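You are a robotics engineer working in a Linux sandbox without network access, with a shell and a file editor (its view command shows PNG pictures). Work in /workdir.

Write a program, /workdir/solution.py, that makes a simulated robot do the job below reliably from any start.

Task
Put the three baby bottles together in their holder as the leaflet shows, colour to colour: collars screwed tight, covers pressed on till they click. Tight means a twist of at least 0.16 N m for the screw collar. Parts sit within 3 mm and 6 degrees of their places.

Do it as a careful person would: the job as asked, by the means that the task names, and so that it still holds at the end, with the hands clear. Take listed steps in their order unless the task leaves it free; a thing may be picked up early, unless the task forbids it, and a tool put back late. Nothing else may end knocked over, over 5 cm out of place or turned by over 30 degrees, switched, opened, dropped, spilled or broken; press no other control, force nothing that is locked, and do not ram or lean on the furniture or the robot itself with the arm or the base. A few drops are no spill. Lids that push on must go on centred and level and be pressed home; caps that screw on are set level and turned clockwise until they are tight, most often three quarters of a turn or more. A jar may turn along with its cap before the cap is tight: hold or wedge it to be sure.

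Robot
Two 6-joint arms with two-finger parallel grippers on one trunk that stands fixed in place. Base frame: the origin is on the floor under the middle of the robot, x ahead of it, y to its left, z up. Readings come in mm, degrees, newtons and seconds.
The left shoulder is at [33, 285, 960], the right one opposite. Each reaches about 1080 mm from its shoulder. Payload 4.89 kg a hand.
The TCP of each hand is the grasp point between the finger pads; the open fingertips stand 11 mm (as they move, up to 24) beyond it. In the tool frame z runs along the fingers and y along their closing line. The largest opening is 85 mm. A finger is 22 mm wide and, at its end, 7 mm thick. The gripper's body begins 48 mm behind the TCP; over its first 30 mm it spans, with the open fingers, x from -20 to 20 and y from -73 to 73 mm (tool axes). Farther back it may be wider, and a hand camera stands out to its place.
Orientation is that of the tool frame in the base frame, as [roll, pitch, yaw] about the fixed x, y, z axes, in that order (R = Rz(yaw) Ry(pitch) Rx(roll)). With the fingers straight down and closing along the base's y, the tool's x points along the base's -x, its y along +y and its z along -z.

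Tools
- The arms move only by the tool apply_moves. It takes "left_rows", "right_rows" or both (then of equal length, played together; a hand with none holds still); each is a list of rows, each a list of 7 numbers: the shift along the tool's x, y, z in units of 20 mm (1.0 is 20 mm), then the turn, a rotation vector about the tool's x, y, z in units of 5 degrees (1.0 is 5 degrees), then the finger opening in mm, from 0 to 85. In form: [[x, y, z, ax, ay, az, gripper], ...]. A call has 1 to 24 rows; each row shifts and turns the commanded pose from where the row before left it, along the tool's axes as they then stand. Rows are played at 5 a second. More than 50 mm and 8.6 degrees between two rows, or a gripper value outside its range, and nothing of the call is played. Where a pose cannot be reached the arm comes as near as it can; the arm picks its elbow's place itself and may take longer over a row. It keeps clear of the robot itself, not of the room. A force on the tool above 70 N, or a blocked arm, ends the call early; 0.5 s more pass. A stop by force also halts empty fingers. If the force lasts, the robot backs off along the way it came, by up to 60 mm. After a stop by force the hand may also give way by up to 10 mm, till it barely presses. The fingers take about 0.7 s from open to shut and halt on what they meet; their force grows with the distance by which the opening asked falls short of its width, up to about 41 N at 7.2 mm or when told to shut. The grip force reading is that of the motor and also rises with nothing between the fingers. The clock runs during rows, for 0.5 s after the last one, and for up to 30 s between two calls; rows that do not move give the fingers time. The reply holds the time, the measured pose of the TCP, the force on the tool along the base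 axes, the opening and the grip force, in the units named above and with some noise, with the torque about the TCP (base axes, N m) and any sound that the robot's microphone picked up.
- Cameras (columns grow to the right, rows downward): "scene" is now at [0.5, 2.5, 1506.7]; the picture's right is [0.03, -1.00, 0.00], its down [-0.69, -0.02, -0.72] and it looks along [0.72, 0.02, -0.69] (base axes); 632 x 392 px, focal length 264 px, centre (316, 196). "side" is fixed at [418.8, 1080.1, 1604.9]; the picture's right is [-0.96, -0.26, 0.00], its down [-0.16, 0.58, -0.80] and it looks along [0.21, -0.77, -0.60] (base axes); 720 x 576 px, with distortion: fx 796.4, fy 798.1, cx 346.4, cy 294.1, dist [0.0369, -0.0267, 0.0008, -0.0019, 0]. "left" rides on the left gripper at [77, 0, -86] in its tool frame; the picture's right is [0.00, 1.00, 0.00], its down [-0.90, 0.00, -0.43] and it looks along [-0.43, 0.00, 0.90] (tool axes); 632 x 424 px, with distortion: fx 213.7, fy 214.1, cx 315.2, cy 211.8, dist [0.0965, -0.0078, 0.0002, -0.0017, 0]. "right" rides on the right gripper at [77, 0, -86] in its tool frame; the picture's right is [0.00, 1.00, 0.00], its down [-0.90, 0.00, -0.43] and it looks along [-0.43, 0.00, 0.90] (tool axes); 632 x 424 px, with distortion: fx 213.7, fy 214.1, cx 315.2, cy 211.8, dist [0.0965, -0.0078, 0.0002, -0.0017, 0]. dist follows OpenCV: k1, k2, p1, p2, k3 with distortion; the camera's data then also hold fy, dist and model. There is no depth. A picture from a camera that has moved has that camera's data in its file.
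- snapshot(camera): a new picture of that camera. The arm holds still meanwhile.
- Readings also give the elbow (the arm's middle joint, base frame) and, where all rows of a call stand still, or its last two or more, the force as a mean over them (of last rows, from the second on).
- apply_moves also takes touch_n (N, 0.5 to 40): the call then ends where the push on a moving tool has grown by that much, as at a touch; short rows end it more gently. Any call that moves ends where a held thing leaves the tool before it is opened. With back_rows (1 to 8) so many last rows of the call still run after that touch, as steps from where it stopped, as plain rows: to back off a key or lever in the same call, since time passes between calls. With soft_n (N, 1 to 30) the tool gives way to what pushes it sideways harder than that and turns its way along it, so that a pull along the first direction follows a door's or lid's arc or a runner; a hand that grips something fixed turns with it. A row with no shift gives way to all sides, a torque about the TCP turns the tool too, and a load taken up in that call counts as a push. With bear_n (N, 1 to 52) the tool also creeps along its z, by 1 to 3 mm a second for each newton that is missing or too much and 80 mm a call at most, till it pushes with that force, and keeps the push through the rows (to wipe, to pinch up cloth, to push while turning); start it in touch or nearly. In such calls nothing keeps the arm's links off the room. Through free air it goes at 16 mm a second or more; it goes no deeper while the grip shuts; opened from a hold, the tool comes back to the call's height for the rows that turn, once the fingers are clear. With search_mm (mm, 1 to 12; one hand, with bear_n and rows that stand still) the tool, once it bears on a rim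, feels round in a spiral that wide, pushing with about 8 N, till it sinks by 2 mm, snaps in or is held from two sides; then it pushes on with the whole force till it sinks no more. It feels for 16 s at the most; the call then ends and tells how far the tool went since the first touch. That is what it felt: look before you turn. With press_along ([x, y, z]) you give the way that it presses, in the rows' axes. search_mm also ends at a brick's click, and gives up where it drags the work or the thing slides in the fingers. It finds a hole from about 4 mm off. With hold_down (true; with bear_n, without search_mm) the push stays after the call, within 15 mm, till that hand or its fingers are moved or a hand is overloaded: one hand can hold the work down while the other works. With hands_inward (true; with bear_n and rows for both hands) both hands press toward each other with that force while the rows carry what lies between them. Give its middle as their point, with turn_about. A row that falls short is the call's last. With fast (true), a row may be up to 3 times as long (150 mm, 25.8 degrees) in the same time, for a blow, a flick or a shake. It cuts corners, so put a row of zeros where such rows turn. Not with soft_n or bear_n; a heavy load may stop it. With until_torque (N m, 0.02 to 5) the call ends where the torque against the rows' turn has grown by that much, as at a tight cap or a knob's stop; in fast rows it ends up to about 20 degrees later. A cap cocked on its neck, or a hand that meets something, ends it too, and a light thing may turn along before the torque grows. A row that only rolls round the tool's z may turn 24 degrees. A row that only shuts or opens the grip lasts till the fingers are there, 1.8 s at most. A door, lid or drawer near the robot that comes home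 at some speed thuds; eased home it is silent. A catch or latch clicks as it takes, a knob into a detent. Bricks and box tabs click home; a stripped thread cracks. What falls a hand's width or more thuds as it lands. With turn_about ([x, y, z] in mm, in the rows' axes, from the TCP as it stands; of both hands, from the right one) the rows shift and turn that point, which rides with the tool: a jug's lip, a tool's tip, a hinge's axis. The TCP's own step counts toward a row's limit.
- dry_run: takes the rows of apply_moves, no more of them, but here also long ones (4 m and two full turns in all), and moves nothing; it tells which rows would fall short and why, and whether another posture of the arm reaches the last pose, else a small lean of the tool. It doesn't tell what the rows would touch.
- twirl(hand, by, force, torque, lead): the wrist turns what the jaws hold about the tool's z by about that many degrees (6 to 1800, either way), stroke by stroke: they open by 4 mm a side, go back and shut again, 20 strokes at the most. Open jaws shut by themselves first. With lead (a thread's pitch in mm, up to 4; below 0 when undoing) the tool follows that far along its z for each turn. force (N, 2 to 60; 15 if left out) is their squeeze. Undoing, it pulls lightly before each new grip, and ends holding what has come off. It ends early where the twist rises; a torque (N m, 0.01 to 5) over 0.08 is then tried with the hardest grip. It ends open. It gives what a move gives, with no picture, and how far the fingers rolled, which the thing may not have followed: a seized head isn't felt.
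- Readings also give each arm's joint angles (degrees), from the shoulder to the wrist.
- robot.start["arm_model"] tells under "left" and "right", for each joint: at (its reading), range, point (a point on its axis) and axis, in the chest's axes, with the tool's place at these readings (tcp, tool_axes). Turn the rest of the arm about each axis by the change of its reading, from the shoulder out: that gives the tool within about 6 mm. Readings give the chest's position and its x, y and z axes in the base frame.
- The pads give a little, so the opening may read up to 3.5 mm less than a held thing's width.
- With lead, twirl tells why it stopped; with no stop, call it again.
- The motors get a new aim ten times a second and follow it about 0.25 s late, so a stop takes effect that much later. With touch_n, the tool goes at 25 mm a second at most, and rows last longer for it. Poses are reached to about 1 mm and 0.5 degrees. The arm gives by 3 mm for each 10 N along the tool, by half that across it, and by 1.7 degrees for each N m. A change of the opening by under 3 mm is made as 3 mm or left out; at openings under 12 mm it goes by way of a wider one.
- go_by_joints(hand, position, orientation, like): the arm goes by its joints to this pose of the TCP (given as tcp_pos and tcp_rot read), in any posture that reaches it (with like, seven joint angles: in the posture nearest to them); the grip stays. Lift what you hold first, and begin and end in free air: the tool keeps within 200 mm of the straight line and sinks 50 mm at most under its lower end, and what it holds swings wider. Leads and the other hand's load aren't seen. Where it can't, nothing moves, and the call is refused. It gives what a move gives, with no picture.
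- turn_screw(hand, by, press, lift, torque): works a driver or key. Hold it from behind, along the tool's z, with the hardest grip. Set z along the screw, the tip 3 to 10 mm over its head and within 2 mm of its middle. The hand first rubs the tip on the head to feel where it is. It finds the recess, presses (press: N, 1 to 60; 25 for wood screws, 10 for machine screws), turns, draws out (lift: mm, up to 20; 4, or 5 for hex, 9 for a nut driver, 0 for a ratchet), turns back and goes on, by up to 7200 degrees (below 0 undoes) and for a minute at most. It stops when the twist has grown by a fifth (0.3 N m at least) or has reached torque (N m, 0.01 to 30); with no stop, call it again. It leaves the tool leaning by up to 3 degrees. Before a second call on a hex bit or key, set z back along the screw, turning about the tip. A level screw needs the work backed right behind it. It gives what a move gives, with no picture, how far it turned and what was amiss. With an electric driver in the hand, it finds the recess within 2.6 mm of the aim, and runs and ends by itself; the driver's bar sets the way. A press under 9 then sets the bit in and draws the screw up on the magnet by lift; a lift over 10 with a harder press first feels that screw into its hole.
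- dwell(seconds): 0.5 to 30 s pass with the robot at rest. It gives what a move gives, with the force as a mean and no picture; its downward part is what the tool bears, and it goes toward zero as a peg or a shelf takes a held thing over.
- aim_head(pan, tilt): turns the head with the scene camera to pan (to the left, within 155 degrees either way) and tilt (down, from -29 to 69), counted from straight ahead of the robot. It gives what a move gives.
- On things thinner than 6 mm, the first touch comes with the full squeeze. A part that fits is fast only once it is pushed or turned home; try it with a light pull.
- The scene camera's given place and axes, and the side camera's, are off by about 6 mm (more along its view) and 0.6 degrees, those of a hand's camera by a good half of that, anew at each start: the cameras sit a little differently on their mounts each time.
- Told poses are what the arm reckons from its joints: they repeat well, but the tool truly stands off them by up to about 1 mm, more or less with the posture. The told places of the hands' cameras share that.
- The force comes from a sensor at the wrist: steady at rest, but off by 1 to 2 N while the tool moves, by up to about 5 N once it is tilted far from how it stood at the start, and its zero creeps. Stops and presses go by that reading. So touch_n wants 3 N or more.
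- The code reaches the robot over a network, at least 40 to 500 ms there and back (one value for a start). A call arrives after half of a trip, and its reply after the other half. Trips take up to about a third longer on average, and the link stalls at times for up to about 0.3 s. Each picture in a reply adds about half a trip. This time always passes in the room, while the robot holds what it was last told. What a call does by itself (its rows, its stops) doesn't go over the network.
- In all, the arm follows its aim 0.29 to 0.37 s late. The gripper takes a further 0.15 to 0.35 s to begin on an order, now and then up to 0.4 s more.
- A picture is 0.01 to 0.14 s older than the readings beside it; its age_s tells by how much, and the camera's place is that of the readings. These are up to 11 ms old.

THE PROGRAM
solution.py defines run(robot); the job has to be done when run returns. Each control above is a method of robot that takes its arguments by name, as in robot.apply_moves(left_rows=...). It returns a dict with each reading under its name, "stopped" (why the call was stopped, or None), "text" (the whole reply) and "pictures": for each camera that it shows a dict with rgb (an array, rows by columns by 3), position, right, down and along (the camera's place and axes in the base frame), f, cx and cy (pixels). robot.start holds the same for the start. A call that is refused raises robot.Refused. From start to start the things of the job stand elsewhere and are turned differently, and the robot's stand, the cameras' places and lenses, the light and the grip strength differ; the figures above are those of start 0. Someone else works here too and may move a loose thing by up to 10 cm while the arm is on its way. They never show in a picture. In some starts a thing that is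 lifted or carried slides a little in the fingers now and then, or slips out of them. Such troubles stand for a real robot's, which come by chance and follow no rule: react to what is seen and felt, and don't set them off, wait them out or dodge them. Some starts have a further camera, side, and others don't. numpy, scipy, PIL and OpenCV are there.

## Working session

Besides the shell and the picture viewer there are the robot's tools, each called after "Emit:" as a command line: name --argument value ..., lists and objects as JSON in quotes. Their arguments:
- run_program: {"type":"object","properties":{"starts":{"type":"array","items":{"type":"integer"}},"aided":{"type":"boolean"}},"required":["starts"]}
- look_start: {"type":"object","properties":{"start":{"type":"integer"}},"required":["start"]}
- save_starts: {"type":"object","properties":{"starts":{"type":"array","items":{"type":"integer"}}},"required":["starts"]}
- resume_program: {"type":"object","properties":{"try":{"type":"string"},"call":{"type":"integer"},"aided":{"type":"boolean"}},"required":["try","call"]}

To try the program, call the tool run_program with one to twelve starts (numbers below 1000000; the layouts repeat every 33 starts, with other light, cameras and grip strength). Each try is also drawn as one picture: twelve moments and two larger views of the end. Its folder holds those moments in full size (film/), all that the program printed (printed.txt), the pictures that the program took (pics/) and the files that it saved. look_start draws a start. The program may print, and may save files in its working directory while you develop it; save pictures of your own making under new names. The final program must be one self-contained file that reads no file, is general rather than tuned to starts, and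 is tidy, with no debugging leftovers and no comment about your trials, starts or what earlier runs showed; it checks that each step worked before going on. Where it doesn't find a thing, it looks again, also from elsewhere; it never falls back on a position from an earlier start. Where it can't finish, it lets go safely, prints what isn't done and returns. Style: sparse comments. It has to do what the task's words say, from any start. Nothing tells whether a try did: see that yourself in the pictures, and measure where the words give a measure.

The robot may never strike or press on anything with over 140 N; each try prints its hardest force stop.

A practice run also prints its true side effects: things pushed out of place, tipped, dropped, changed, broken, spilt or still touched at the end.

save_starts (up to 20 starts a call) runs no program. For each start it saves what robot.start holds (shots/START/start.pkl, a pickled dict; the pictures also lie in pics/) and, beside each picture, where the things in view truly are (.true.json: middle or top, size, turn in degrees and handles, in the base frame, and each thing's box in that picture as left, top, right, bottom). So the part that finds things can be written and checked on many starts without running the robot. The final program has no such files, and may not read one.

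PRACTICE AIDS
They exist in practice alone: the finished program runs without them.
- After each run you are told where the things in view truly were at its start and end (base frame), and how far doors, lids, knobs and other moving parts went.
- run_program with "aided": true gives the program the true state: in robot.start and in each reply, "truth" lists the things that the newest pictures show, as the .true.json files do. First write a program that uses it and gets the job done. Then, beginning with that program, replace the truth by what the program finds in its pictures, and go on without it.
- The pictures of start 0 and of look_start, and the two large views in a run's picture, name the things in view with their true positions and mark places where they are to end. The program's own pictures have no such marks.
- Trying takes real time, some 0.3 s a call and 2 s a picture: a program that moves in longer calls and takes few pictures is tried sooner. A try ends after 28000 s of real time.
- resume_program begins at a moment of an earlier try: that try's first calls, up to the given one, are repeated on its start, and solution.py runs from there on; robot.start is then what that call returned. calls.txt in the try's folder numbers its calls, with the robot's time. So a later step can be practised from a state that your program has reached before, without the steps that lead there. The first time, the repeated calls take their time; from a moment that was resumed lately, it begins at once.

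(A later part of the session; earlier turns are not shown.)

```bash
cd /workdir && cat parts/p9_job.py | head -420
```

```text
# ---------------------------------------------------------------- the job

# Poses of the right hand over the table (place, yaw, lean); the left hand takes their mirror images.
SURVEY = [((640, -315, 1030), 0, 0), ((690, -225, 1000), -70, 0), ((620, -185, 960), -10, 10), ((830, -285, 1040), 10, 10),
          ((640, -425, 980), 70, 0), ((740, -315, 1030), 150, 0)]
TABLE_MIDDLE = np.array([0.0, 45.0, 0.0])
TEAT_SQUEEZE = 19.0
# Grips for screwing (height of the fingertips, width), and strokes (grip, press, turn). Only the step bears a hard press.
COLLAR_BODY, COLLAR_STEP, COLLAR_OPENING, PITCH = (3.0, 49.0), (14.6, 45.0), 62.0, 3.3
STROKES = [(COLLAR_BODY, 11, 320), (COLLAR_STEP, 35, 280), (COLLAR_STEP, 35, 280), (COLLAR_STEP, 48, 200)]
STOP_TWIST, TIGHT_TWIST, LEAST_TURN = 0.28, 0.22, 250.0
ATTEMPTS = 16


class Job:
    def __init__(self, robot):
        self.arms = [Arm(robot, hand) for hand in HANDS]
        self.scene = None
        self.fastened, self.inspected = set(), set()
        self.turns, self.stalls = collections.Counter(), collections.Counter()

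    # ---- getting about

    def obstacles(self, without=()):
        if self.scene is None:
            return Obstacles(np.full(Table.SIZE, 880, np.float32), np.zeros(Table.SIZE, np.float32))
        return self.scene.obstacles(without)

    def travel(self, arm, place, axes, alone=True):
        for other in self.arms:
            if alone and other is not arm:
                self.park(other)
        legs = route(arm.hand, (arm.place, arm.axes), (place, axes), self.obstacles([arm.part]), arm.carried())
        if legs is None:
            raise Mishap(f'the {arm.hand} arm has no clear way')
        for leg in legs:
            arm.follow(list(zip(*pose_at(arm.hand, leg)[:2])))

    def park(self, arm):
        if norm(arm.place - PARKED * MIRROR[arm.hand]) > 20:
            self.travel(arm, PARKED * MIRROR[arm.hand], facing_down(), alone=False)

    # ---- looking

    def sweep(self):
        """Pictures of the whole table from the free hands."""
        views = []
        for arm in self.arms:
            if arm.hold is None:
                flip, own, arm.opening = MIRROR[arm.hand], [], 85.0
                for place, yaw, lean in SURVEY:
                    self.travel(arm, place * flip + TABLE_MIDDLE, facing_down(yaw * flip[1], lean))
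                    own.append(arm.look())
                balance(own)
                views += own
        return views

    def look_around(self, spot):
        """Pictures of one spot from several sides."""
        obstacles, views = self.obstacles(), []
        free = sorted((arm for arm in self.arms if arm.hold is None), key=lambda arm: norm(arm.place - spot))
        arm, poses = max(((arm, viewpoints(arm, spot, obstacles)) for arm in free), key=lambda choice: len(choice[1]))
        arm.opening = 85.0
        for pose in poses:
            self.travel(arm, *pose)
            views.append(arm.look())
        return views

    def survey(self):
        views = self.sweep()
        table = Table(views)
        calibrate(find(views, RINGS + PARTS[-6:], table, thorough=False), views, table, (6, 4, 3, 2))
        table = Table(views)
        things = find(views, RINGS + PARTS, table)
        if sum(thing.kind == 'ring' for thing in things) < 3:
            views += self.look_around(np.append(table.spots[table.ground == MAT].mean(0), 870))
            things = find(views, RINGS + PARTS, table)
        if sum(thing.kind == 'ring' for thing in things) < 3:
            raise Mishap('the holder was not found')
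        calibrate(things, views, table, (3, 2, 2))
        self.scene = Scene(table, things)
        DBG.note('survey', self, len(things), [arm.camera.mount for arm in self.arms])  # DEV

    def hunt(self, views=()):
        """Looks all over the table and on the stacks for the parts whose place isn't known."""
        scene, views = self.scene, list(views) + self.sweep()
        scene.loose += find(views, scene.missing, scene.table, scene.things)
        for y in (0, -330, 330):
            if scene.missing:
                close = self.look_around(np.append(scene.stacks['pink'][0].foot[:2] + [0, y], MAT + 20))
                for colour, stack in scene.stacks.items():
                    due = ORDER[min(len(stack), len(ORDER)) - 1]
                    if y == 0 and (due, colour_of(due, colour)) in scene.missing:
                        self.sight_on_stack(close, scene.seat(due, colour), colour)
                views += close
        if scene.missing:
            scene.loose += find(views, scene.missing, scene.table, scene.things, raised=25)
        DBG.note('search', self, 'hunt', scene.missing)  # DEV

    def search(self, part):
        """Looks for a part that isn't where it was, and for what it may have knocked: round that place, then everywhere."""
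        scene, spot = self.scene, np.append(part.heart[:2], MAT + 30)
        scene.loose = [thing for thing in scene.loose if thing is not part]
        scene.unsure = [spot]
        views, lost = self.look_around(spot), [part]
        for thing in [thing for thing in scene.loose if norm(thing.heart - spot) < 200]:
            trial = thing.copy()
            fit([trial], views, (3, 2), NUDGED, [other for other in scene.things if other is not thing])
            DBG.fitted('review', views[-1], thing, trial)  # DEV
            if trial.seen > 40 and trial.score < 0.6 * SURE[thing.kind] or norm(trial.heart - thing.heart) > 4:
                scene.loose.remove(thing)
                lost.append(thing)
        for colour, stack in scene.stacks.items():
            if norm((stack[0].foot - spot)[:2]) < 60 and part in lost and self.sight_on_stack(views, part, colour):
                lost.remove(part)
        if lost:
            area = np.clip(spot[:2] + [[-220], [220]], *WORK_AREA)
            found = find(views, [(thing.kind, thing.colour) for thing in lost], scene.table, scene.things, area, raised=10)
            scene.loose += found
            DBG.note('search', self, len(lost), found)  # DEV
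            if len(found) < len(lost):
                self.hunt(views)
        scene.unsure = []

    def sight_on_stack(self, views, part, colour):
        """Whether the part is on that stack; it joins the stack if it belongs there and sits properly."""
        scene = self.scene
        seat, trials = scene.seat(part.kind, colour), []
        for lift in (0, 6, 12, 18):
            trials.append(Thing(part.kind, part.colour, seat.foot + UP * lift))
            fit(trials[-1:], views, (5, 4, 3, 2), FREE, scene.things)
            if trials[-1].score > 0.8 * SURE[part.kind]:
                break
        best = max(trials, key=lambda trial: trial.score)
        DBG.fitted('placed', views[-1], seat, best)  # DEV
        if best.score < 0.55 * SURE[part.kind]:
            return False
        off = best.heart - seat.heart
        seated = norm(off[:2]) < 3.5 and abs(off[2]) < 5.5 and best.tilt < 7
        if seated and colour in scene.waiting_for(part.kind) and seat.colour == part.colour:
            scene.stacks[colour].append(seat)
        elif len(views) > 1:
            scene.loose.append(best)
        return seated or len(views) > 1

    def review(self, view, target):
        """Refines the target's place, and returns the loose parts near it that are no longer where they were."""
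        scene, gone = self.scene, []
        for thing in scene.loose:
            if norm(thing.heart - target.heart) > 240:
                continue
            trial = thing.copy()
            others = [other for other in scene.things if other is not thing]
            fit([trial], [view], (4, 3, 2), STANDING / 2 if thing.tilt < 0.1 else NUDGED, others)
            DBG.fitted('review' if thing is not target else 'target', view, thing, trial)  # DEV
            if trial.seen > 30 and trial.score < (0.5 if thing is target else 0.3) * SURE[thing.kind]:
                gone.append(thing)
            elif thing is target:
                thing.foot, thing.axis = trial.foot, trial.axis
        return gone

    def sight_hold(self, arm, view):
        """Measures how the part lies in the fingers."""
        part = arm.load()
        best = fit_held(part, view)
        DBG.fitted('hold', view, part, best, arm.axes)  # DEV
        arm.hold.foot, arm.hold.axis = arm.axes.T @ (best.foot - arm.place), arm.axes.T @ best.axis

    def sight_holder(self, view, colour, hiding=()):
        """Follows the holder's drift, then that of one stack within its ring; tells whether the holder is still there."""
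        scene = self.scene
        others, stack = scene.things + list(hiding), scene.stacks[colour]
        before = stack[-1].copy()
        if fit(scene.built, [view], (6, 4, 2), SLIDING, others) < 0.25 and stack[0].seen > 30:
            DBG.fitted('holder lost', view, before, stack[-1], group=scene.built)  # DEV
            self.find_holder()
            return False
        fit(stack[1:] or stack, [view], (2.5, 1.5), STANDING * [0.2, 0.2, 1, 1, 1, 1], others)
        # A flat view says little about the distance along it.
        sight = unit(stack[-1].heart - view.eye)
        along = unit(sight * [1, 1, 0])
        doubtful = along * ((stack[-1].foot - before.foot) @ along) * ramp(-sight[2], 0.8, 0.4)
        for thing in scene.built:
            thing.foot = thing.foot - doubtful
        DBG.fitted('holder', view, before, stack[-1], group=scene.built)  # DEV
        return True

    def find_holder(self):
        scene = self.scene
        middle = scene.stacks['pink'][0].foot
        scene.unsure = [middle]
        views = self.look_around(middle + UP * 30)
        scene.unsure = []
        rings = find(views, RINGS, scene.table, scene.loose, np.clip(middle[:2] + [[-230], [230]], *WORK_AREA), thorough=False)
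        if len(rings) > 1:
            new, old = (np.array([ring.foot for ring in row]) for row in (rings, [scene.stacks[r.colour][0] for r in rings]))
            yaw = np.degrees(np.angle(complex(*(new[0] - new[1])[:2]) / complex(*(old[0] - old[1])[:2])))
            for thing in scene.built:
                thing.move(np.append((new - old).mean(0) * [1, 1, 0], UP * yaw), old.mean(0))
        fit(scene.built, views, (6, 4, 2), SLIDING, scene.things)

    # ---- taking and putting

    def grasp(self, thing, pick):
        """Comes down from above and shuts the fingers on the thing; tells whether they hold it."""
        arm, hold = pick.arm, pick.hold
        place, axes = hold.pose_near(thing, pick.axes)
        arm.reach(place + way_out(axes) * (pick.rise - 10), axes)
        arm.feel(place, axes, 5)
        DBG.note('at part', self, arm.place - place, arm.stopped)  # DEV
        if norm(arm.place - place) < 4:
            arm.grip(TEAT_SQUEEZE if thing.kind == 'teat' else 0.0)
            DBG.note('gripped', self, arm.width, arm.force)  # DEV
            if max(arm.opening + 1.2, 0.85 * hold.width - 4) < arm.width < hold.width + 4:
                return True
            arm.grip(pick.opening)
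        arm.rise(pick.rise, way_out(axes))
        return False

    def take(self, part, pick):
        arm, hold = pick.arm, pick.hold
        arm.opening = pick.opening
        self.travel(arm, pick.above, pick.axes)
        gone = self.review(arm.look(), part)
        for thing in gone:
            self.search(thing)
        if gone:
            raise Mishap(f'a {gone[0].kind} has been moved')
        if not self.grasp(part, pick):
            self.search(part)
            raise Mishap(f'the fingers missed the {part.kind}')
        self.scene.loose.remove(part)
        arm.hold, arm.part = hold, part
        hold.foot = arm.axes.T @ (part.foot - arm.place) * [1, 0, 1]
        arm.rise(pick.rise, way_out(arm.axes))

    def let_go(self, arm, height):
        part, width = arm.load(), arm.hold.width
        arm.hold = None
        arm.grip(width + 12)
        arm.rise(height)
        arm.part = None
        return part

    def hover(self, arm, goal, colour=None):
        """Brings the held part right over goal(); returns the tool's pose with the part down there."""
        for _ in range(4):
            thing, obstacles, rise = goal()
            put = Stop(arm, arm.hold, thing, obstacles, (12,), rise)
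            if put.cost == np.inf:
                break
            self.travel(arm, put.above, put.axes)
            view = arm.look()
            self.sight_hold(arm, view)
            if colour and not self.sight_holder(view, colour, [arm.load()]):
                continue
            place, axes = arm.hold.pose_near(goal()[0], arm.axes)
            if norm(place - put.place) < 6 and norm(turn_of(axes @ put.axes.T)) < 5:
                arm.reach(place + UP * (rise - 8), axes)
                return place, axes
        raise Mishap(f'the {arm.part.kind} lies badly in the fingers')

    def insert(self, arm, colour):
        scene, kind = self.scene, arm.part.kind
        for _ in range(3):
            place, axes = self.hover(arm, lambda: scene.goal(kind, colour, arm.part), colour)
            arm.feel(place - UP * 5, axes, 5, slow=20 if kind == 'teat' else 11)
            DBG.note('lowered', self, arm.place - place, arm.stopped, arm.force, arm.width)  # DEV
            if kind == 'teat' and arm.place[2] - place[2] < DROPS_IN[kind]:
                # The flattened teat is tight on the vent's knob: let it spring back, and push its flange down.
                arm.feel(place, axes, 12, slow=20)
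                DBG.note('pushed', self, arm.place - place, arm.stopped, arm.force, arm.width)  # DEV
                arm.grip(30)
                arm.feel(place - UP * 5, axes, 5, slow=20)
                DBG.note('caged', self, arm.place - place, arm.stopped, arm.force, arm.width)  # DEV
                break
            if arm.place[2] - place[2] < DROPS_IN[kind]:
                break
            arm.rise(place[2] + HOVER[kind] - arm.place[2])
        else:
            raise Mishap(f'the {kind} would not go into place')
        part = self.let_go(arm, HOVER[kind] + 10)
        if kind in ('collar', 'cover'):  # these are checked by feel as they are fastened
            return scene.stacks[colour].append(scene.seat(kind, colour))
        if angle_between(arm.axes[:, 2], -UP) > 20:
            for pose in sorted(viewpoints(arm, part.heart, self.obstacles()), key=lambda pose: norm(turn_of(pose[1] @ arm.axes.T)))[:1]:
                self.travel(arm, *pose)
        view = arm.look()
        if self.sight_holder(view, colour, [scene.seat(kind, colour)]) and self.sight_on_stack([view], part, colour):
            self.sight_holder(view, colour)
        else:
            self.search(part)

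    def lay_down(self, arm, goal):
        place, axes = self.hover(arm, lambda: goal)
        arm.feel(place - UP * 4, axes, 4, slow=10)
        DBG.note('laid', self, arm.place - place, arm.stopped, arm.force, arm.width)  # DEV
        self.search(self.let_go(arm, LOOK_RISE))

    def install(self, kind):
        """Puts one part of that kind onto its stack, or lays one down so that it can be."""
        scene = self.scene
        fitting = {part: [c for c in scene.waiting_for(kind) if colour_of(kind, c) == part.colour]
                   for part in sorted(scene.loose, key=lambda part: -part.tilt) if part.kind == kind}
        due = [part for part, colours in fitting.items() if colours]
        if not due:
            self.stalls[kind] += 2
            return self.hunt()
        for part in due:
            goals = {colour: scene.goal(kind, colour, part) for colour in fitting[part]}
            direct = next(plans(self.arms, part, scene.around(part), goals.values(), True), None)
            way = direct or scene.detour(self.arms, part, goals.values())
            if way is None:
                continue
            _, pick, put = way
            DBG.note('plan' if direct else 'plan aside', self, part, pick.arm.hand, pick.hold.slant, pick.cost, put.cost, '' if direct else put.thing)  # DEV
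            try:
                self.take(part, pick)
                if direct:
                    return self.insert(pick.arm, next(colour for colour, goal in goals.items() if goal[0] is put.thing))
                return self.lay_down(pick.arm, (put.thing, put.obstacles, put.rise))
            except Mishap:
                pick.arm.failures[kind, part.colour, pick.hold.slant] += 1
                raise
        self.stalls[kind] += 1
        self.search(part)
        raise Mishap(f'the fingers cannot get at the {kind}')

    def bring_holder_near(self):
        """Draws the holder toward the robot if a ring is too far away for screwing."""
        scene = self.scene
        shift = scene.holder_shift()
        if norm(shift) == 0:
            return
        ring = scene.stacks['pink'][0]
        pick = min((Stop(arm, Hold('ring', *GRIPS['ring'][0], slant), ring, scene.obstacles([ring]), (20,), LOOK_RISE)
                    for arm in self.arms for slant in (0, -15, 15)), key=lambda stop: stop.cost)
        if pick.cost == np.inf:
            return
        arm, arm.opening = pick.arm, pick.opening
        DBG.note('drag', self, shift, arm.hand, pick.cost)  # DEV
        self.travel(arm, pick.above, pick.axes)
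        if not self.sight_holder(arm.look(), 'pink') or not self.grasp(ring, pick):
            raise Mishap('the fingers missed the holder')
        before = arm.place
        arm.feel(arm.place + shift, arm.axes, 10)
        for thing in scene.built:
            thing.foot = thing.foot + (arm.place - before) * [1, 1, 0]
        arm.grip(pick.opening)
        arm.rise(LOOK_RISE)
        self.find_holder()

    # ---- screwing and pressing

    def best_arm(self, top, width, poses):
        """The arm and the pose, out of poses(arm), that are best for working on the top of a stack."""
        obstacles, choices = self.obstacles(self.scene.stacks[top.colour]), []
        for arm in self.arms:
            places, axes = map(np.array, zip(*poses(arm)))
            cost = appraise(arm, places, axes, obstacles, hand_points(width + 12, width), 20)
            choices.append((cost.min() - 3 * (norm(arm.place - top.foot) < 250), arm, places[cost.argmin()], axes[cost.argmin()]))
        cost, *choice = min(choices, key=lambda choice: choice[0])
        if cost == np.inf:
            raise Mishap(f'the {top.colour} {top.kind} is out of reach')
        return choice

    def grip_collar(self, arm, collar, axes, height, width):
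        """Shuts the fingers on the collar's body or upper step, and tells whether they are on it."""
        arm.roll_to(axes)
        place = collar.foot + UP * (height + finger_reach(width))
        arm.reach(np.append(place[:2], arm.place[2]), axes)
        for _ in range(3):
            arm.feel(place, axes, 5)
            arm.grip(0)
            DBG.note('on collar', self, arm.place - place, arm.width, arm.force, arm.moment)  # DEV
            excess = arm.width - width
            if -1.7 < excess < 2 and abs(arm.place[2] - place[2]) < 1.6:
                return True
            place = place + UP * np.sign(excess) * 1.3
            arm.grip(COLLAR_OPENING)
        return False

    def stroke(self, arm, collar, press, angle):
        """Turns the collar, pressing so that the bottle can't spin along; tells whether the twist rose."""
        slack, roll, width = arm.moment[2], arm.joints[5], arm.width
        arm.bear(press)
        DBG.note('bearing', self, arm.place - collar.foot, arm.width, arm.force, arm.moment)  # DEV
        rolls = np.linspace(0, angle, 25)[1:]
        stopped = arm.play([(arm.place, arm.axes @ turn(UP * r)) for r in rolls], bear_n=press, until_torque=STOP_TWIST)
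        held = 'torque' in arm.stopped if stopped else abs(arm.moment[2] - slack) > TIGHT_TWIST
        held = held and abs(arm.width - width) < 3
        self.turns[collar] = max(self.turns[collar] + (arm.joints[5] - roll) * MIRROR[arm.hand][1], 0)
        DBG.note('turned', self, arm.place - collar.foot, self.turns[collar], held, arm.width, arm.force, arm.moment)  # DEV
        collar.foot[2] = max(SET_DOWN['collar'] - self.turns[collar] / 360 * PITCH, HOME['collar'])
        arm.grip(COLLAR_OPENING)
        arm.rise(collar.foot[2] + 50 - arm.place[2])
        return held

    def screw(self, colour):
        stack = self.scene.stacks[colour]
        collar = stack[-1]
        place = collar.foot + UP * (COLLAR_STEP[0] + finger_reach(COLLAR_STEP[1]))
        arm, _, start = self.best_arm(collar, COLLAR_STEP[1], lambda arm: [(place, wound_back(arm.hand, place))])
        arm.opening = COLLAR_OPENING
        self.travel(arm, place + UP * 45, start)
        if not self.sight_holder(arm.look(), colour):
            raise Mishap('the holder has been moved')
        for grip, press, angle in STROKES[self.turns[collar] > LEAST_TURN:]:
            if not self.grip_collar(arm, collar, start, *grip):
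                break
            if self.stroke(arm, collar, press, angle):
                back = self.turns[collar] + 40
                if self.turns[collar] > LEAST_TURN:
                    self.fastened.add(collar)
                elif self.grip_collar(arm, collar, start @ turn(UP * back), *COLLAR_BODY):  # it jammed askew on the thread
                    self.stroke(arm, collar, 8, -back)
                break
        arm.rise(collar.foot[2] + 85 - arm.place[2])
```

```bash
cd /workdir && sed -n 420,540p parts/p9_job.py; cat parts/p8_arm.py
```

```text
        arm.rise(collar.foot[2] + 85 - arm.place[2])
        if collar not in self.fastened:
            if self.turns[collar] == 0:
                self.search(stack.pop())
            raise Mishap(f'the {colour} collar did not come tight')

    def press(self, colour):
        stack = self.scene.stacks[colour]
        cover = stack[-1]
        arm, place, axes = self.best_arm(cover, 0, lambda arm: pressing_poses(arm.hand, cover.foot + UP * cover.shape.top))
        arm.opening = 0.0
        self.travel(arm, place + UP * 20, axes)
        arm.reach(place + UP * 15, axes)
        arm.feel(place - UP * 6, axes, 6, slow=12)
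        DBG.note('on cover', self, arm.place - place, arm.stopped, arm.force)  # DEV
        on_top = abs(arm.place[2] - place[2]) < 4
        for force in (34, 46):
            if on_top and cover not in self.fastened:
                arm.bear(force, 5)
                DBG.note('pressed', self, arm.place - place, arm.force, 'snap' in arm.text)  # DEV
                if 'snap' in arm.text or 'click' in arm.text:
                    cover.foot[2] = HOME['cover']
                    self.fastened.add(cover)
        arm.rise(30)
        if cover not in self.fastened:
            self.search(stack.pop())
            raise Mishap(f'the {colour} cover did not click')

    # ---- the whole

    def free_hand(self, arm):
        """Lays down what the hand still holds, or finds what it has lost."""
        if arm.hold is not None:
            part, obstacles = arm.load(), self.obstacles([arm.part])
            for tilt in LAID_AT[part.kind] + (part.tilt,):
                goals = [(Stop(arm, arm.hold, *goal[:2], (12,), goal[2]).cost, goal) for goal in self.scene.lay_downs(part, obstacles, tilt)]
                cost, goal = min(goals, key=lambda choice: choice[0], default=(np.inf, None))
                if cost < np.inf:
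                    return self.lay_down(arm, goal)
        elif arm.part is not None:
            part, arm.part = arm.part, None
            self.search(part)

    def inspect(self, kind):
        """Makes sure that the parts of this kind are all still on their stacks, before they are covered."""
        scene = self.scene
        views = self.look_around(scene.stacks['pink'][0].foot + UP * 90)
        fit(scene.built, views, (4, 2), SLIDING, scene.things)
        self.inspected.add(kind)
        for colour, stack in scene.stacks.items():
            if stack[-1].kind == kind:
                part = stack.pop()
                if not self.sight_on_stack(views, part, colour):
                    self.search(part)

    def next_step(self, kind):
        for arm in self.arms:
            if arm.part is not None:
                return lambda: self.free_hand(arm)
        fasten = dict(collar=self.screw, cover=self.press).get(kind)
        for colour, stack in self.scene.stacks.items():
            if fasten and stack[-1].kind == kind and stack[-1] not in self.fastened:
                return lambda: fasten(colour)
        if self.scene.waiting_for(kind) and self.stalls[kind] < 5:
            self.inspected.discard(kind)
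            return lambda: self.install(kind)
        if not fasten and kind not in self.inspected:
            return lambda: self.inspect(kind)
        return None

    def attempt(self, step, *arguments):
        try:
            step(*arguments)
        except Mishap as mishap:
            print(f'Note: {mishap}.')
            DBG.say('MISHAP', str(mishap))  # DEV

    def assemble(self):
        self.attempt(self.bring_holder_near)
        for kind in ORDER:
            for _ in range(ATTEMPTS):
                step = self.next_step(kind)
                if step is None:
                    break
                DBG.checkpoint(self, not any(arm.part for arm in self.arms))  # DEV
                self.attempt(step)

    def withdraw(self):
        for arm in self.arms * 2:
            if arm.hold is not None:
                self.attempt(self.free_hand, arm)
        for arm in self.arms * 2:
            self.attempt(self.park, arm)

    def undone(self):
        if self.scene is None:
            return ['nothing is assembled']
        left = []
        for colour, stack in self.scene.stacks.items():
            left += [f'{colour} {t.kind} not fast' for t in stack if t.kind in ('collar', 'cover') and t not in self.fastened]
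            left += [f'no {kind} on the {colour} place' for kind in ORDER[len(stack) - 1:]]
        return left


def run(robot):
    job = Job(robot)
    DBG.begin(job)  # DEV
    for _ in range(3):
        if job.scene is None:
            job.attempt(job.survey)
    if job.scene is not None:
        job.assemble()
    job.withdraw()
    print('Not done: ' + '; '.join(job.undone()) + '.' if job.undone() else 'The three bottles are assembled.')


# ---------------------------------------------------------------- moving an arm

class Mishap(Exception):
    """A step didn't go as planned."""


class Arm:
    def __init__(self, robot, hand):
        self.robot, self.hand = robot, hand
        self.camera = Camera()
        self.opening = 85.0
        self.hold = self.part = None
        self.failures = collections.Counter()
        self.read(robot.start)

    def read(self, reply):
        self.place, angles, self.width, self.force, self.moment = (
            np.array(reply[f'{self.hand}_{name}'], float) for name in ('tcp_pos', 'tcp_rot', 'width', 'force', 'moment'))
        self.axes = Rotation.from_euler('xyz', angles, degrees=True).as_matrix()
        self.joints = joints_for(self.hand, self.place, self.axes)
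        self.stopped, self.text = reply['stopped'], reply['text']
        DBG.reply(self, reply)  # DEV

    def carried(self):
        width = round(float(self.width))
        points = hand_points(max(width, round(self.opening)), width)
        return points if self.hold is None else np.vstack([points, self.hold.points()])

    def load(self):
        """The held part, where it is now."""
        self.part.foot, self.part.axis = self.place + self.axes @ self.hold.foot, self.axes @ self.hold.axis
        return self.part

    def play(self, poses, **options):
        """Moves through the poses, one row each, and tells whether something stopped it."""
        rows, place, axes = [], self.place, self.axes
        for next_place, next_axes in poses:
            step = np.append(axes.T @ (next_place - place) / 20, turn_of(axes.T @ next_axes) / 5)
            rows.append(step.tolist() + [float(self.opening)])
            place, axes = next_place, next_axes
        for first in range(0, len(rows), 24):
            try:
                self.read(self.robot.apply_moves(**{f'{self.hand}_rows': rows[first:first + 24]}, **options))
            except self.robot.Refused as refusal:
                raise Mishap(f'a move was refused ({refusal})')
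            if self.stopped:
                break
        stopped = self.stopped
        if self.hold is not None and 'left the tool' in (stopped or ''):
            self.read(self.robot.dwell(seconds=1))
        if self.hold is not None and self.opening < self.hold.width and self.width < self.opening + 1.2:
            self.load()
            self.hold = None
            raise Mishap(f'the {self.part.kind} slipped out of the fingers')
        return bool(stopped)

    def line(self, place, axes, step, start=None):
        """Poses along the straight way there, at most step apart."""
        start, start_axes = start or (self.place, self.axes)
        twist = turn_of(axes @ start_axes.T)
        count = int(max(norm(place - start) / step, norm(twist) / 6)) + 1
        return [(start + (place - start) * k / count, turn(twist * k / count) @ start_axes) for k in range(1, count + 1)]

    def follow(self, poses):
        if self.play(poses + poses[-1:]) or norm(self.place - poses[-1][0]) > 8:
            raise Mishap(f'the {self.hand} arm was held up')

    def reach(self, place, axes):
        """Goes straight there through free air, and corrects what is left."""
        for _ in range(3):
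            if norm(place - self.place) > 0.35 or norm(turn_of(axes @ self.axes.T)) > 0.3:
                self.follow(self.line(place, axes, 25))

    def roll_to(self, axes):
        """Turns the wrist the way that keeps it within its range."""
        joints = joints_for(self.hand, self.place, axes)
        count = int(abs(joints - self.joints)[5] / 20)
        if count:
            self.follow(list(zip(*pose_at(self.hand, np.linspace(self.joints, joints, count + 2)[1:])[:2])))

    def rise(self, height, way=UP):
        goal, axes = self.place + way * height, self.axes
        self.play(self.line(goal, axes, 15) + [(goal, axes)])
        if norm(goal - self.place) > 5:  # after pressing, the first part of the way only takes the push off
            self.follow(self.line(goal, axes, 15))

    def feel(self, place, axes, force, slow=0.0):
        """Goes straight there until it touches something, the last stretch slowly; tells whether it touched."""
        before = place - unit(place - self.place) * min(slow, norm(place - self.place))
        poses = self.line(before, axes, 5 if slow else 10) + self.line(place, axes, 1.5, (before, axes))
        return self.play(poses, touch_n=force)

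    def grip(self, opening):
        self.opening = min(opening, 85.0)
        self.play([(self.place, self.axes)])

    def bear(self, force, rows=3):
        self.play([(self.place, self.axes)] * rows, bear_n=force, press_along=(-UP @ self.axes).tolist())

    def look(self):
        picture = self.robot.snapshot(camera=self.hand)
        DBG.picture(self, picture)  # DEV
        return View(picture['pictures'][self.hand], self.camera, (self.place, self.axes), float(self.width))
```

```bash
cd /workdir && cat parts/p6_plan.py parts/p7_scene.py
```

```text
# ---------------------------------------------------------------- the arms' geometry (the left one mirrors the right)

MIRROR = dict(left=np.array([1.0, -1.0, 1.0]), right=np.ones(3))
SHOULDER = np.array([60.0, -420.0, 960.0])
SIDESTEP, UPPER_ARM, FOREARM, WRIST, HAND_LENGTH = 134.0, 425.0, 392.0, 100.0, 242.0
JOINT_RANGE = np.array([[-100, 100], [-85, 105], [16, 150], [-55, 190], [22, 158], [-169, 169]])
TRAVEL_LEVEL = MAT + 112
PARKED = np.array([470.0, -540.0, 1130.0])
LENS, GAZE = np.array([77.0, 0.0, -86.0]), np.array([-0.43, 0.0, 0.9])
WRIST_BALL = 45 * np.array([-UP] + [heading(azimuth, tilt) for tilt in (95, 135) for azimuth in range(0, 360, 60)])


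def arm_plane(swing):
    c, s = np.cos(swing), np.sin(swing)
    return np.stack([c, s, 0 * c], -1), np.stack([-s, c, 0 * c], -1)


def joints_for(hand, places, axes):
    """The joint angles for these tool poses; the arm stretches straight toward those beyond its reach."""
    flip = MIRROR[hand]
    x, z = axes[..., 0] * flip, axes[..., 2] * flip
    wrist = places * flip - HAND_LENGTH * z - SHOULDER
    swing = np.arctan2(wrist[..., 1], wrist[..., 0]) - np.arcsin(SIDESTEP / np.maximum(norm(wrist[..., :2], axis=-1), SIDESTEP))
    out, side = arm_plane(swing)
    pitch = np.pi / 2 + np.arctan2(-(z * out).sum(-1), -z[..., 2])
    link = out * np.sin(pitch)[..., None] + UP * np.cos(pitch)[..., None]
    r, h = ((wrist - WRIST * link) * out).sum(-1), (wrist - WRIST * link)[..., 2]
    elbow = np.arccos(np.clip((r * r + h * h - UPPER_ARM ** 2 - FOREARM ** 2) / (2 * UPPER_ARM * FOREARM), -1, 1))
    lift = np.arctan2(r, h) - np.arctan2(FOREARM * np.sin(elbow), UPPER_ARM + FOREARM * np.cos(elbow))
    roll = np.arctan2((x * np.cross(link, z)).sum(-1), -(x * link).sum(-1))
    bend = np.arccos(np.clip((z * side).sum(-1), -1, 1))
    return np.degrees(np.stack([swing, lift, elbow, lift + elbow + np.pi / 2 - pitch, bend, roll], -1))


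def pose_at(hand, joints):
    """The tool's places and axes at these joint angles, and points along the wrist and forearm."""
    swing, lift, elbow, nod, bend, roll = np.radians(np.moveaxis(joints, -1, 0))[..., None]
    out, side = arm_plane(swing[..., 0])
    pitch = lift + elbow + np.pi / 2 - nod
    upper, fore, link = (out * np.sin(a) + UP * np.cos(a) for a in (lift, lift + elbow, pitch))
    z = np.cross(side, link) * np.sin(bend) + side * np.cos(bend)
    x = np.cross(link, z) * np.sin(roll) - link * np.cos(roll)
    end = SHOULDER + UPPER_ARM * upper + FOREARM * fore
    wrist = end + SIDESTEP * side + WRIST * link
    spine = ([wrist, wrist - 25 * z] + [wrist - k * link for k in (50, 110)] + [end + k * side for k in (-15, 35, 85)]
             + [end - k * fore for k in (60, 120, 180)])
    flip = MIRROR[hand]
    axes = np.stack([x * flip, np.cross(z * flip, x * flip), z * flip], -1)
    return (wrist + HAND_LENGTH * z) * flip, axes, np.stack(spine, -2) * flip


def within_range(joints):
    return ((joints >= JOINT_RANGE[:, 0]) & (joints <= JOINT_RANGE[:, 1])).all(-1)


def facing_down(yaw=0.0, lean=0.0):
    return turn(UP * yaw) @ turn([0, -lean, 0]) @ np.diag([-1.0, 1.0, -1.0])


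def wound_back(hand, place):
    """The tool's axes, fingers down, from which the wrist can turn farthest clockwise."""
    return facing_down() @ turn(UP * (-160 - joints_for(hand, place, facing_down())[5] * MIRROR[hand][1]))


def pressing_poses(hand, spot):
    """Tool poses that have the shut fingertips on the spot, upright or leaning for more reach."""
    x, y, _ = spot - SHOULDER * MIRROR[hand]
    yaw = np.degrees(np.arctan2(y, x))
    upright = [(facing_down(yaw + roll), 0) for roll in range(0, 360, 30)]
    leaning = [(facing_down(yaw, lean) @ turn(UP * 90 * side), 7 * side) for lean in (8, 16) for side in (-1, 1)]
    return [(spot - axes @ [0, -edge, finger_reach(0)], axes) for axes, edge in upright + leaning]


# ---------------------------------------------------------------- keeping clear

class Obstacles:
    """A height map of what the hands must keep clear of, swollen by a series of margins."""
    MARGINS = (0, 2, 4, 6, 9, 13, 18, 24)
    AISLE = (-720, 860)

    def __init__(self, ground, heights):
        self.ground, self.heights = ground, heights
        discs = [cv2.getStructuringElement(cv2.MORPH_ELLIPSE, (margin // 2 * 2 + 1,) * 2) for margin in self.MARGINS]
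        self.floors = np.dstack([np.int16(cv2.dilate(heights, disc) + margin + 0.5) for disc, margin in zip(discs, self.MARGINS)])

    def gap(self, hand, joints, carried):
        """The least room left round the arm, and the points that its tool carries, in each posture."""
        places, axes, spine = pose_at(hand, joints)
        arm = (spine[:, :, None] + WRIST_BALL).reshape(len(joints), -1, 3)
        points = np.hstack([places[:, None] + carried[:, :3] @ axes.transpose(0, 2, 1), arm])
        extra = np.append(carried[:, 3], np.full(arm.shape[1], 10))
        cells = Table.cells(points)
        beside = np.append(-4, self.MARGINS)[(points[..., 2:] > self.floors[cells]).sum(-1)] - extra
        below = 4 * (points[..., 2] - self.ground[cells] - extra - 1)
        wall = np.minimum(points[..., 1] - self.AISLE[0], self.AISLE[1] - points[..., 1])
        other_hand = norm(spine - (PARKED + UP * 130) * MIRROR[hand] * [1, -1, 1], axis=2).min(1) - 240
        return np.minimum(np.minimum(np.minimum(beside, below), wall).min(1), other_hand)


def climb(hand, place, axes, rise):
    """Joint angles on the way straight up; at full stretch the hand draws in."""
    way = []
    for height in np.linspace(0, rise, int(np.ceil(rise / 30)) + 1):
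        inward = unit((SHOULDER * MIRROR[hand] - place) * [1, 1, 0])
        choices = joints_for(hand, place + UP * height + np.outer(np.arange(0, 150, 3), inward), axes)
        way.append(choices[np.argmax(choices[:, 2] > JOINT_RANGE[2, 0] - 2)])
    return np.array(way)


def crossing(hand, start, end):
    """Joint angles between two postures, spaced for one row each."""
    places, axes, _ = pose_at(hand, np.linspace(start, end, 21))
    turns = [norm(turn_of(a.T @ b)) for a, b in zip(axes, axes[1:])]
    return np.linspace(start, end, int(20 * max(norm(np.diff(places, axis=0), axis=1).max() / 40, max(turns) / 7.5)) + 2)


def route(hand, start, end, obstacles, carried):
    """The lowest clear way between two poses, as up to three legs: up, across and down."""
    ends = obstacles.gap(hand, np.array([joints_for(hand, *pose) for pose in (start, end)]), carried)
    lows = [place[2] + (carried[:, :3] @ axes[2]).min() for place, axes in (start, end)]
    lowest = max(min(lows), TRAVEL_LEVEL if norm(start[0] - end[0]) > 70 else 0)
    for level in sorted({lowest, max(lows + [lowest])} | {z for z in range(830, 1121, 30) if z > lowest}):
        up, down = (climb(hand, *pose, max(level - low, 0)) for pose, low in zip((start, end), lows))
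        across = crossing(hand, up[-1], down[-1])
        wanted = 12 if len(across) > 3 else min(12, ends.min())
        if (obstacles.gap(hand, np.linspace(up[-1], down[-1], 3 * len(across)), carried).min() >= wanted
                and all(obstacles.gap(hand, leg, carried).min() >= min(gap, 4) - 2 for leg, gap in zip((up, down), ends))):
            return [leg[1:] for leg in (up, across, down[::-1]) if len(leg) > 1]
    return None


# ---------------------------------------------------------------- choosing grips

# For each kind: from which end the grip is measured (1: foot), how far the fingers stay from that end, and the width there.
# The first grip is the one to assemble with; the others serve to lay a part down another way.
GRIPS = dict(bottle=[(1, 54, 51), (1, 24, 51), (-1, 34, 51)], vent=[(1, 73, 20), (-1, 26, 8), (1, 34, 8)],
             teat=[(1, 4.5, 28)], collar=[(1, 3, 49), (-1, 7, 49)], cover=[(1, 7, 49), (-1, 26, 49)],
             ring=[(1, 5, 58)])
LOOK_RISE = 80.0


def way_out(axes):
    """The steepest direction that runs between the pads."""
    return unit(UP - axes[..., 1] * axes[..., 2, 1:2])


class Hold:
    """How a part lies in the hand: its foot and axis in the tool's frame."""

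    def __init__(self, kind, end, clear, width, slant):
        self.kind, self.width, self.slant = kind, width, slant
        along, side = heading(0, 180 - slant), np.copysign(1, slant)
        beyond = min(np.interp(abs(slant), [0, 15, 30, 45, 60, 90], [-11, -6, -2, 0, 2, 7]), width / 2)
        corner = np.array([-11 * side, 0, finger_reach(width)])
        origin = corner - beyond * side * heading(0, 90 - slant) - clear * along
        self.foot, self.axis = origin + along * SHAPES[kind].top * (end < 0), along * end

    def points(self):
        skin = Thing(self.kind, None, self.foot, self.axis).skin(6)
        return np.column_stack([skin, np.zeros(len(skin))])

    def fits(self):
        x, y, z, _ = self.points().T
        fouls_pad = (abs(x) < 12) & (abs(y) > self.width / 2 + 2) & (z < finger_reach(self.width) + 1)
        return not (fouls_pad | (abs(x) < 24) & (z < -40)).any()

    def poses(self, thing):
        """The tool poses, all round the part's axis, that have the part where the thing is."""
        level = np.cross(UP, thing.axis) if thing.tilt > 0.5 else np.array([0.0, 1.0, 0.0])
        spins = turn(np.outer(np.arange(0, 360, 15), UP))
        axes = frame_with(thing.axis, level) @ spins @ frame_with(self.axis, np.array([0.0, 1.0, 0.0])).T
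        return thing.foot - axes @ self.foot, axes

    def pose_near(self, thing, axes):
        """The tool pose, turned least from these axes, that has the part where the thing is."""
        now = axes @ self.axis
        axes = turn(unit(np.cross(now, thing.axis)) * angle_between(now, thing.axis)) @ axes
        return thing.foot - axes @ self.foot, axes


def holds(kind, assembling):
    every = [Hold(kind, *grip, slant) for grip in GRIPS[kind][:1 if assembling else None] for slant in range(-90, 91, 15)]
    return [hold for hold in every if hold.fits()]


def appraise(arm, places, axes, obstacles, carried, rise):
    """The cost of working at each pose, coming from rise above it; infinite where that can't be done."""
    joints = joints_for(arm.hand, places, axes)
    above = joints_for(arm.hand, places + way_out(axes) * rise, axes)
    lean = np.degrees(np.arccos(np.clip(-axes[:, 2, 2], -1, 1)))
    usable = within_range(joints) & within_range(above) & (abs(joints - above)[:, 5] < 90) & (lean < 80) & (abs(axes[:, 2, 1]) < 0.52)
    gap = np.full(len(places), -1.0)
    if usable.any():
        gap[usable] = np.minimum(obstacles.gap(arm.hand, joints[usable], carried),
                                 obstacles.gap(arm.hand, (2 * joints + above)[usable] / 3, carried))
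    cost = (0.4 * np.maximum(10 - gap, 0) ** 2 + (lean / 25) ** 2 + (4 * axes[:, 2, 1]) ** 2 + ((joints[:, 4] - 90) / 30) ** 2
            + 4 * ramp(above[:, 2], 45, 16) + 3 * ramp(joints[:, 0], 25, 60) + abs(joints - arm.joints).max(1) / 90)
    return np.where(gap >= 2, cost, np.inf)


class Stop:
    """The cheapest way for the arm to have its hand at the thing, with the fingers open by one of the spreads."""

    def __init__(self, arm, hold, thing, obstacles, spreads, rise):
        self.arm, self.hold, self.thing, self.obstacles, self.rise = arm, hold, thing, obstacles, rise
        places, axes = hold.poses(thing)
        costs = np.array([appraise(arm, places, axes, obstacles, hand_points(hold.width + spread, hold.width), rise) + 6 * k
                          for k, spread in enumerate(spreads)])
        k, n = np.unravel_index(costs.argmin(), costs.shape)
        self.cost, self.place, self.axes, self.opening = costs[k, n], places[n], axes[n], hold.width + spreads[k]
        self.above = self.place + way_out(self.axes) * rise


def connected(pick, put):
    """Whether there is a clear way to the pick, and with the load on to the put."""
    hand, start, end = pick.arm.hand, (pick.above, pick.axes), (put.above, put.axes)
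    loaded = np.vstack([hand_points(pick.hold.width, pick.hold.width), pick.hold.points()])
    return (route(hand, (PARKED * MIRROR[hand], facing_down()), start, pick.obstacles, hand_points(pick.opening, pick.opening))
            and route(hand, start, end, pick.obstacles, loaded))


def plans(arms, part, around, goals, assembling):
    """Ways to take the part and bring it to one of the goals (thing, obstacles, rise): (cost, pick, put), cheapest first."""
    found = []
    for arm, hold in itertools.product(arms, holds(part.kind, assembling)):
        pick = Stop(arm, hold, part, around, (20, 9), LOOK_RISE)
        for goal, obstacles, rise in goals if pick.cost < np.inf else ():
            put = Stop(arm, hold, goal, obstacles, (12,), rise)
            if put.cost < np.inf:
                awkward = abs(hold.slant) / 8 + 2 * (hold.slant != 0) + 2 * arm.failures[part.kind, part.colour, hold.slant]
                found.append((pick.cost + put.cost + awkward, pick, put))
    return (plan for plan in sorted(found, key=lambda plan: plan[0]) if connected(*plan[1:]))


def viewpoints(arm, spot, obstacles):
    """Tool poses from which the hand's camera sees the spot from different sides, in the order to visit them."""
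    outward = unit((spot - SHOULDER * MIRROR[arm.hand]) * [1, 1, 0])
    found = []
    for side in range(0, 360, 90):
        axes = np.array([turn(np.cross(outward, UP) * lean) @ facing_down(side + yaw) for lean in (0, 15, 30) for yaw in (0, -20, 20)])
        places = spot - axes @ (LENS + 290 * GAZE)
        cost = appraise(arm, places, axes, obstacles, hand_points(85, 85) + [0, 0, 0, 8], 0)
        if cost.min() < np.inf:
            found.append((places[cost.argmin()], axes[cost.argmin()]))
    return sorted(found, key=lambda pose: joints_for(arm.hand, *pose)[5])


# ---------------------------------------------------------------- what is where

ORDER = ('bottle', 'vent', 'teat', 'collar', 'cover')
SET_DOWN = dict(bottle=PLATE, vent=PLATE + 34, teat=PLATE + 104, collar=PLATE + 96, cover=PLATE + 107)
HOME = dict(SET_DOWN, collar=PLATE + 91, cover=PLATE + 105)
HOVER = dict(bottle=50, vent=83, teat=45, collar=62, cover=52)
DROPS_IN = dict(bottle=11, vent=8, teat=17, collar=3.5, cover=3.5)
LAID_AT = dict(bottle=(0, 90), vent=(77,), teat=(0, 105), collar=(0, 90), cover=(0, 90))
HOLDER_SIZE = (256, 88)
EASY_REACH = 882.0


def colour_of(kind, bottle):
    return dict(vent='blue', teat='beige').get(kind, bottle)


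RINGS = [('ring', colour) for colour in COLOURS]
PARTS = [(kind, colour_of(kind, colour)) for kind in ORDER for colour in COLOURS]


class Scene:
    """The table, the loose parts, and for each colour the stack of ring and parts in the holder."""

    def __init__(self, table, things):
        self.table = table
        self.stacks = {t.colour: [t] for t in things if t.kind == 'ring'}
        self.loose = [t for t in things if t.kind != 'ring']
        self.unsure = []

    @property
    def built(self):
        return [thing for stack in self.stacks.values() for thing in stack]

    @property
    def things(self):
        return self.built + self.loose + self.table.pegs

    @property
    def missing(self):
        known = collections.Counter((thing.kind, thing.colour) for thing in self.things)
        return list((collections.Counter(PARTS) - known).elements())

    @property
    def holder_yaw(self):
        x, y, _ = self.stacks['yellow'][0].foot - self.stacks['green'][0].foot
        return np.degrees(np.arctan2(y, x))

    def waiting_for(self, kind):
        return [colour for colour, stack in self.stacks.items() if len(stack) == ORDER.index(kind) + 1]

    def seat(self, kind, colour):
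        return Thing(kind, colour_of(kind, colour), np.append(self.stacks[colour][-1].foot[:2], SET_DOWN[kind]))

    def obstacles(self, without=()):
        table = self.table
        plate = table.covered(self.stacks['pink'][0].foot, self.holder_yaw, HOLDER_SIZE)
        heights = np.where(table.fixed > MAT, table.fixed, np.float32(0))
        for spot in self.unsure:
            heights = np.maximum(heights, np.float32(MAT + 104) * (norm(table.spots - spot[:2], axis=2) < 170))
        for thing in self.things:
            if thing not in without:
                skin = thing.skin(1.5)
                np.maximum.at(heights, Table.cells(skin), np.float32(skin[:, 2]))
        return Obstacles(cv2.dilate(np.where(plate, np.float32(PLATE), table.ground), np.ones((3, 3))), heights)

    def goal(self, kind, colour, part):
        return self.seat(kind, colour), self.obstacles(self.stacks[colour][1:] + [part]), HOVER[kind]

    def free_spots(self, obstacles, near, count=5):
        """Level places with room round them, the roomiest and nearest first."""
        level = cv2.morphologyEx(obstacles.ground, cv2.MORPH_GRADIENT, np.ones((3, 3))) == 0
        room = ndimage.distance_transform_edt(level & (obstacles.heights == 0) & (self.table.inland > 30)) * Table.STEP
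        worth = np.where(room > 45, np.minimum(room, 90) - norm(self.table.spots - near[:2], axis=2) / 25, -np.inf)
        worth -= np.maximum(self.table.spots[..., 0] - 780, 0) / 3
        spots = []
        while len(spots) < count and worth.max() > -np.inf:
            cell = np.unravel_index(worth.argmax(), worth.shape)
            spots.append(np.append(self.table.spots[cell], obstacles.ground[cell]))
            worth[norm(self.table.spots - spots[-1][:2], axis=2) < 90] = -np.inf
        return spots

    def lay_downs(self, part, obstacles, tilt):
        """Goals that have the part rest on a free spot with its axis at that tilt."""
        goals = []
        for spot in self.free_spots(obstacles, part.heart):
            for azimuth in range(0, 360, 45) if tilt else [0]:
                axis = heading(azimuth, tilt)
                thing = Thing(part.kind, part.colour, spot - axis * part.shape.top / 2, axis)
                thing.foot[2] += spot[2] + 1 - thing.lowest
                goals.append((thing, obstacles, 50))
        return goals

    def around(self, part):
        """The obstacles to taking the part: all but itself and a stack that it sits on."""
        under = [t for stack in self.stacks.values() if norm((part.heart - stack[0].foot)[:2]) < 25 for t in stack]
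        return self.obstacles([part] + under)

    def detour(self, arms, part, seats):
        """The best way to lay the part down elsewhere such that it can be brought to a seat from there."""
        around, best, onward = self.around(part), (np.inf, None, None), {}
        for tilt in LAID_AT[part.kind]:
            for cost, pick, put in plans(arms, part, around, self.lay_downs(part, around, tilt), False):
                if cost >= best[0]:
                    break
                if put.thing not in onward:
                    onward[put.thing] = next(plans(arms, put.thing, around, seats, True), [np.inf])[0]
                    best = min(best, (cost + onward[put.thing], pick, put), key=lambda way: way[0])
            if best[1]:
                return best
        return None

    def shifted_holder(self, shift):
        return np.vstack([ring.foot + shift + turn(UP * self.holder_yaw) @ [x, y, 0] for ring in self.stacks['pink'][:1]
                          for x in np.linspace(-0.5, 0.5, 65) * HOLDER_SIZE[0] for y in np.linspace(-0.5, 0.5, 23) * HOLDER_SIZE[1]])

    def holder_shift(self):
        """The least shift over the free table that brings every ring within easy reach of an arm."""
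        shoulders = np.array([SHOULDER * MIRROR[hand] for hand in HANDS])
        rings = np.array([stack[0].foot for stack in self.stacks.values()])
        taken = (self.obstacles(self.built).floors[..., 2] > TABLE) | (cv2.dilate(self.table.ground, np.ones((5, 5))) > TABLE)
        choices = []
        for azimuth in range(120, 241, 10):
            for distance in range(0, 49, 4):
                shift = heading(azimuth) * distance
                if distance and self.table.at(taken, self.shifted_holder(shift)).sum() > self.table.at(taken, self.shifted_holder(0)).sum():
                    break
                farthest = norm((rings[:, None] + shift - shoulders)[..., :2], axis=2).min(1).max()
                choices.append((10 * max(farthest - EASY_REACH, 0) + distance, shift))
        return min(choices, key=lambda choice: choice[0])[1]
```

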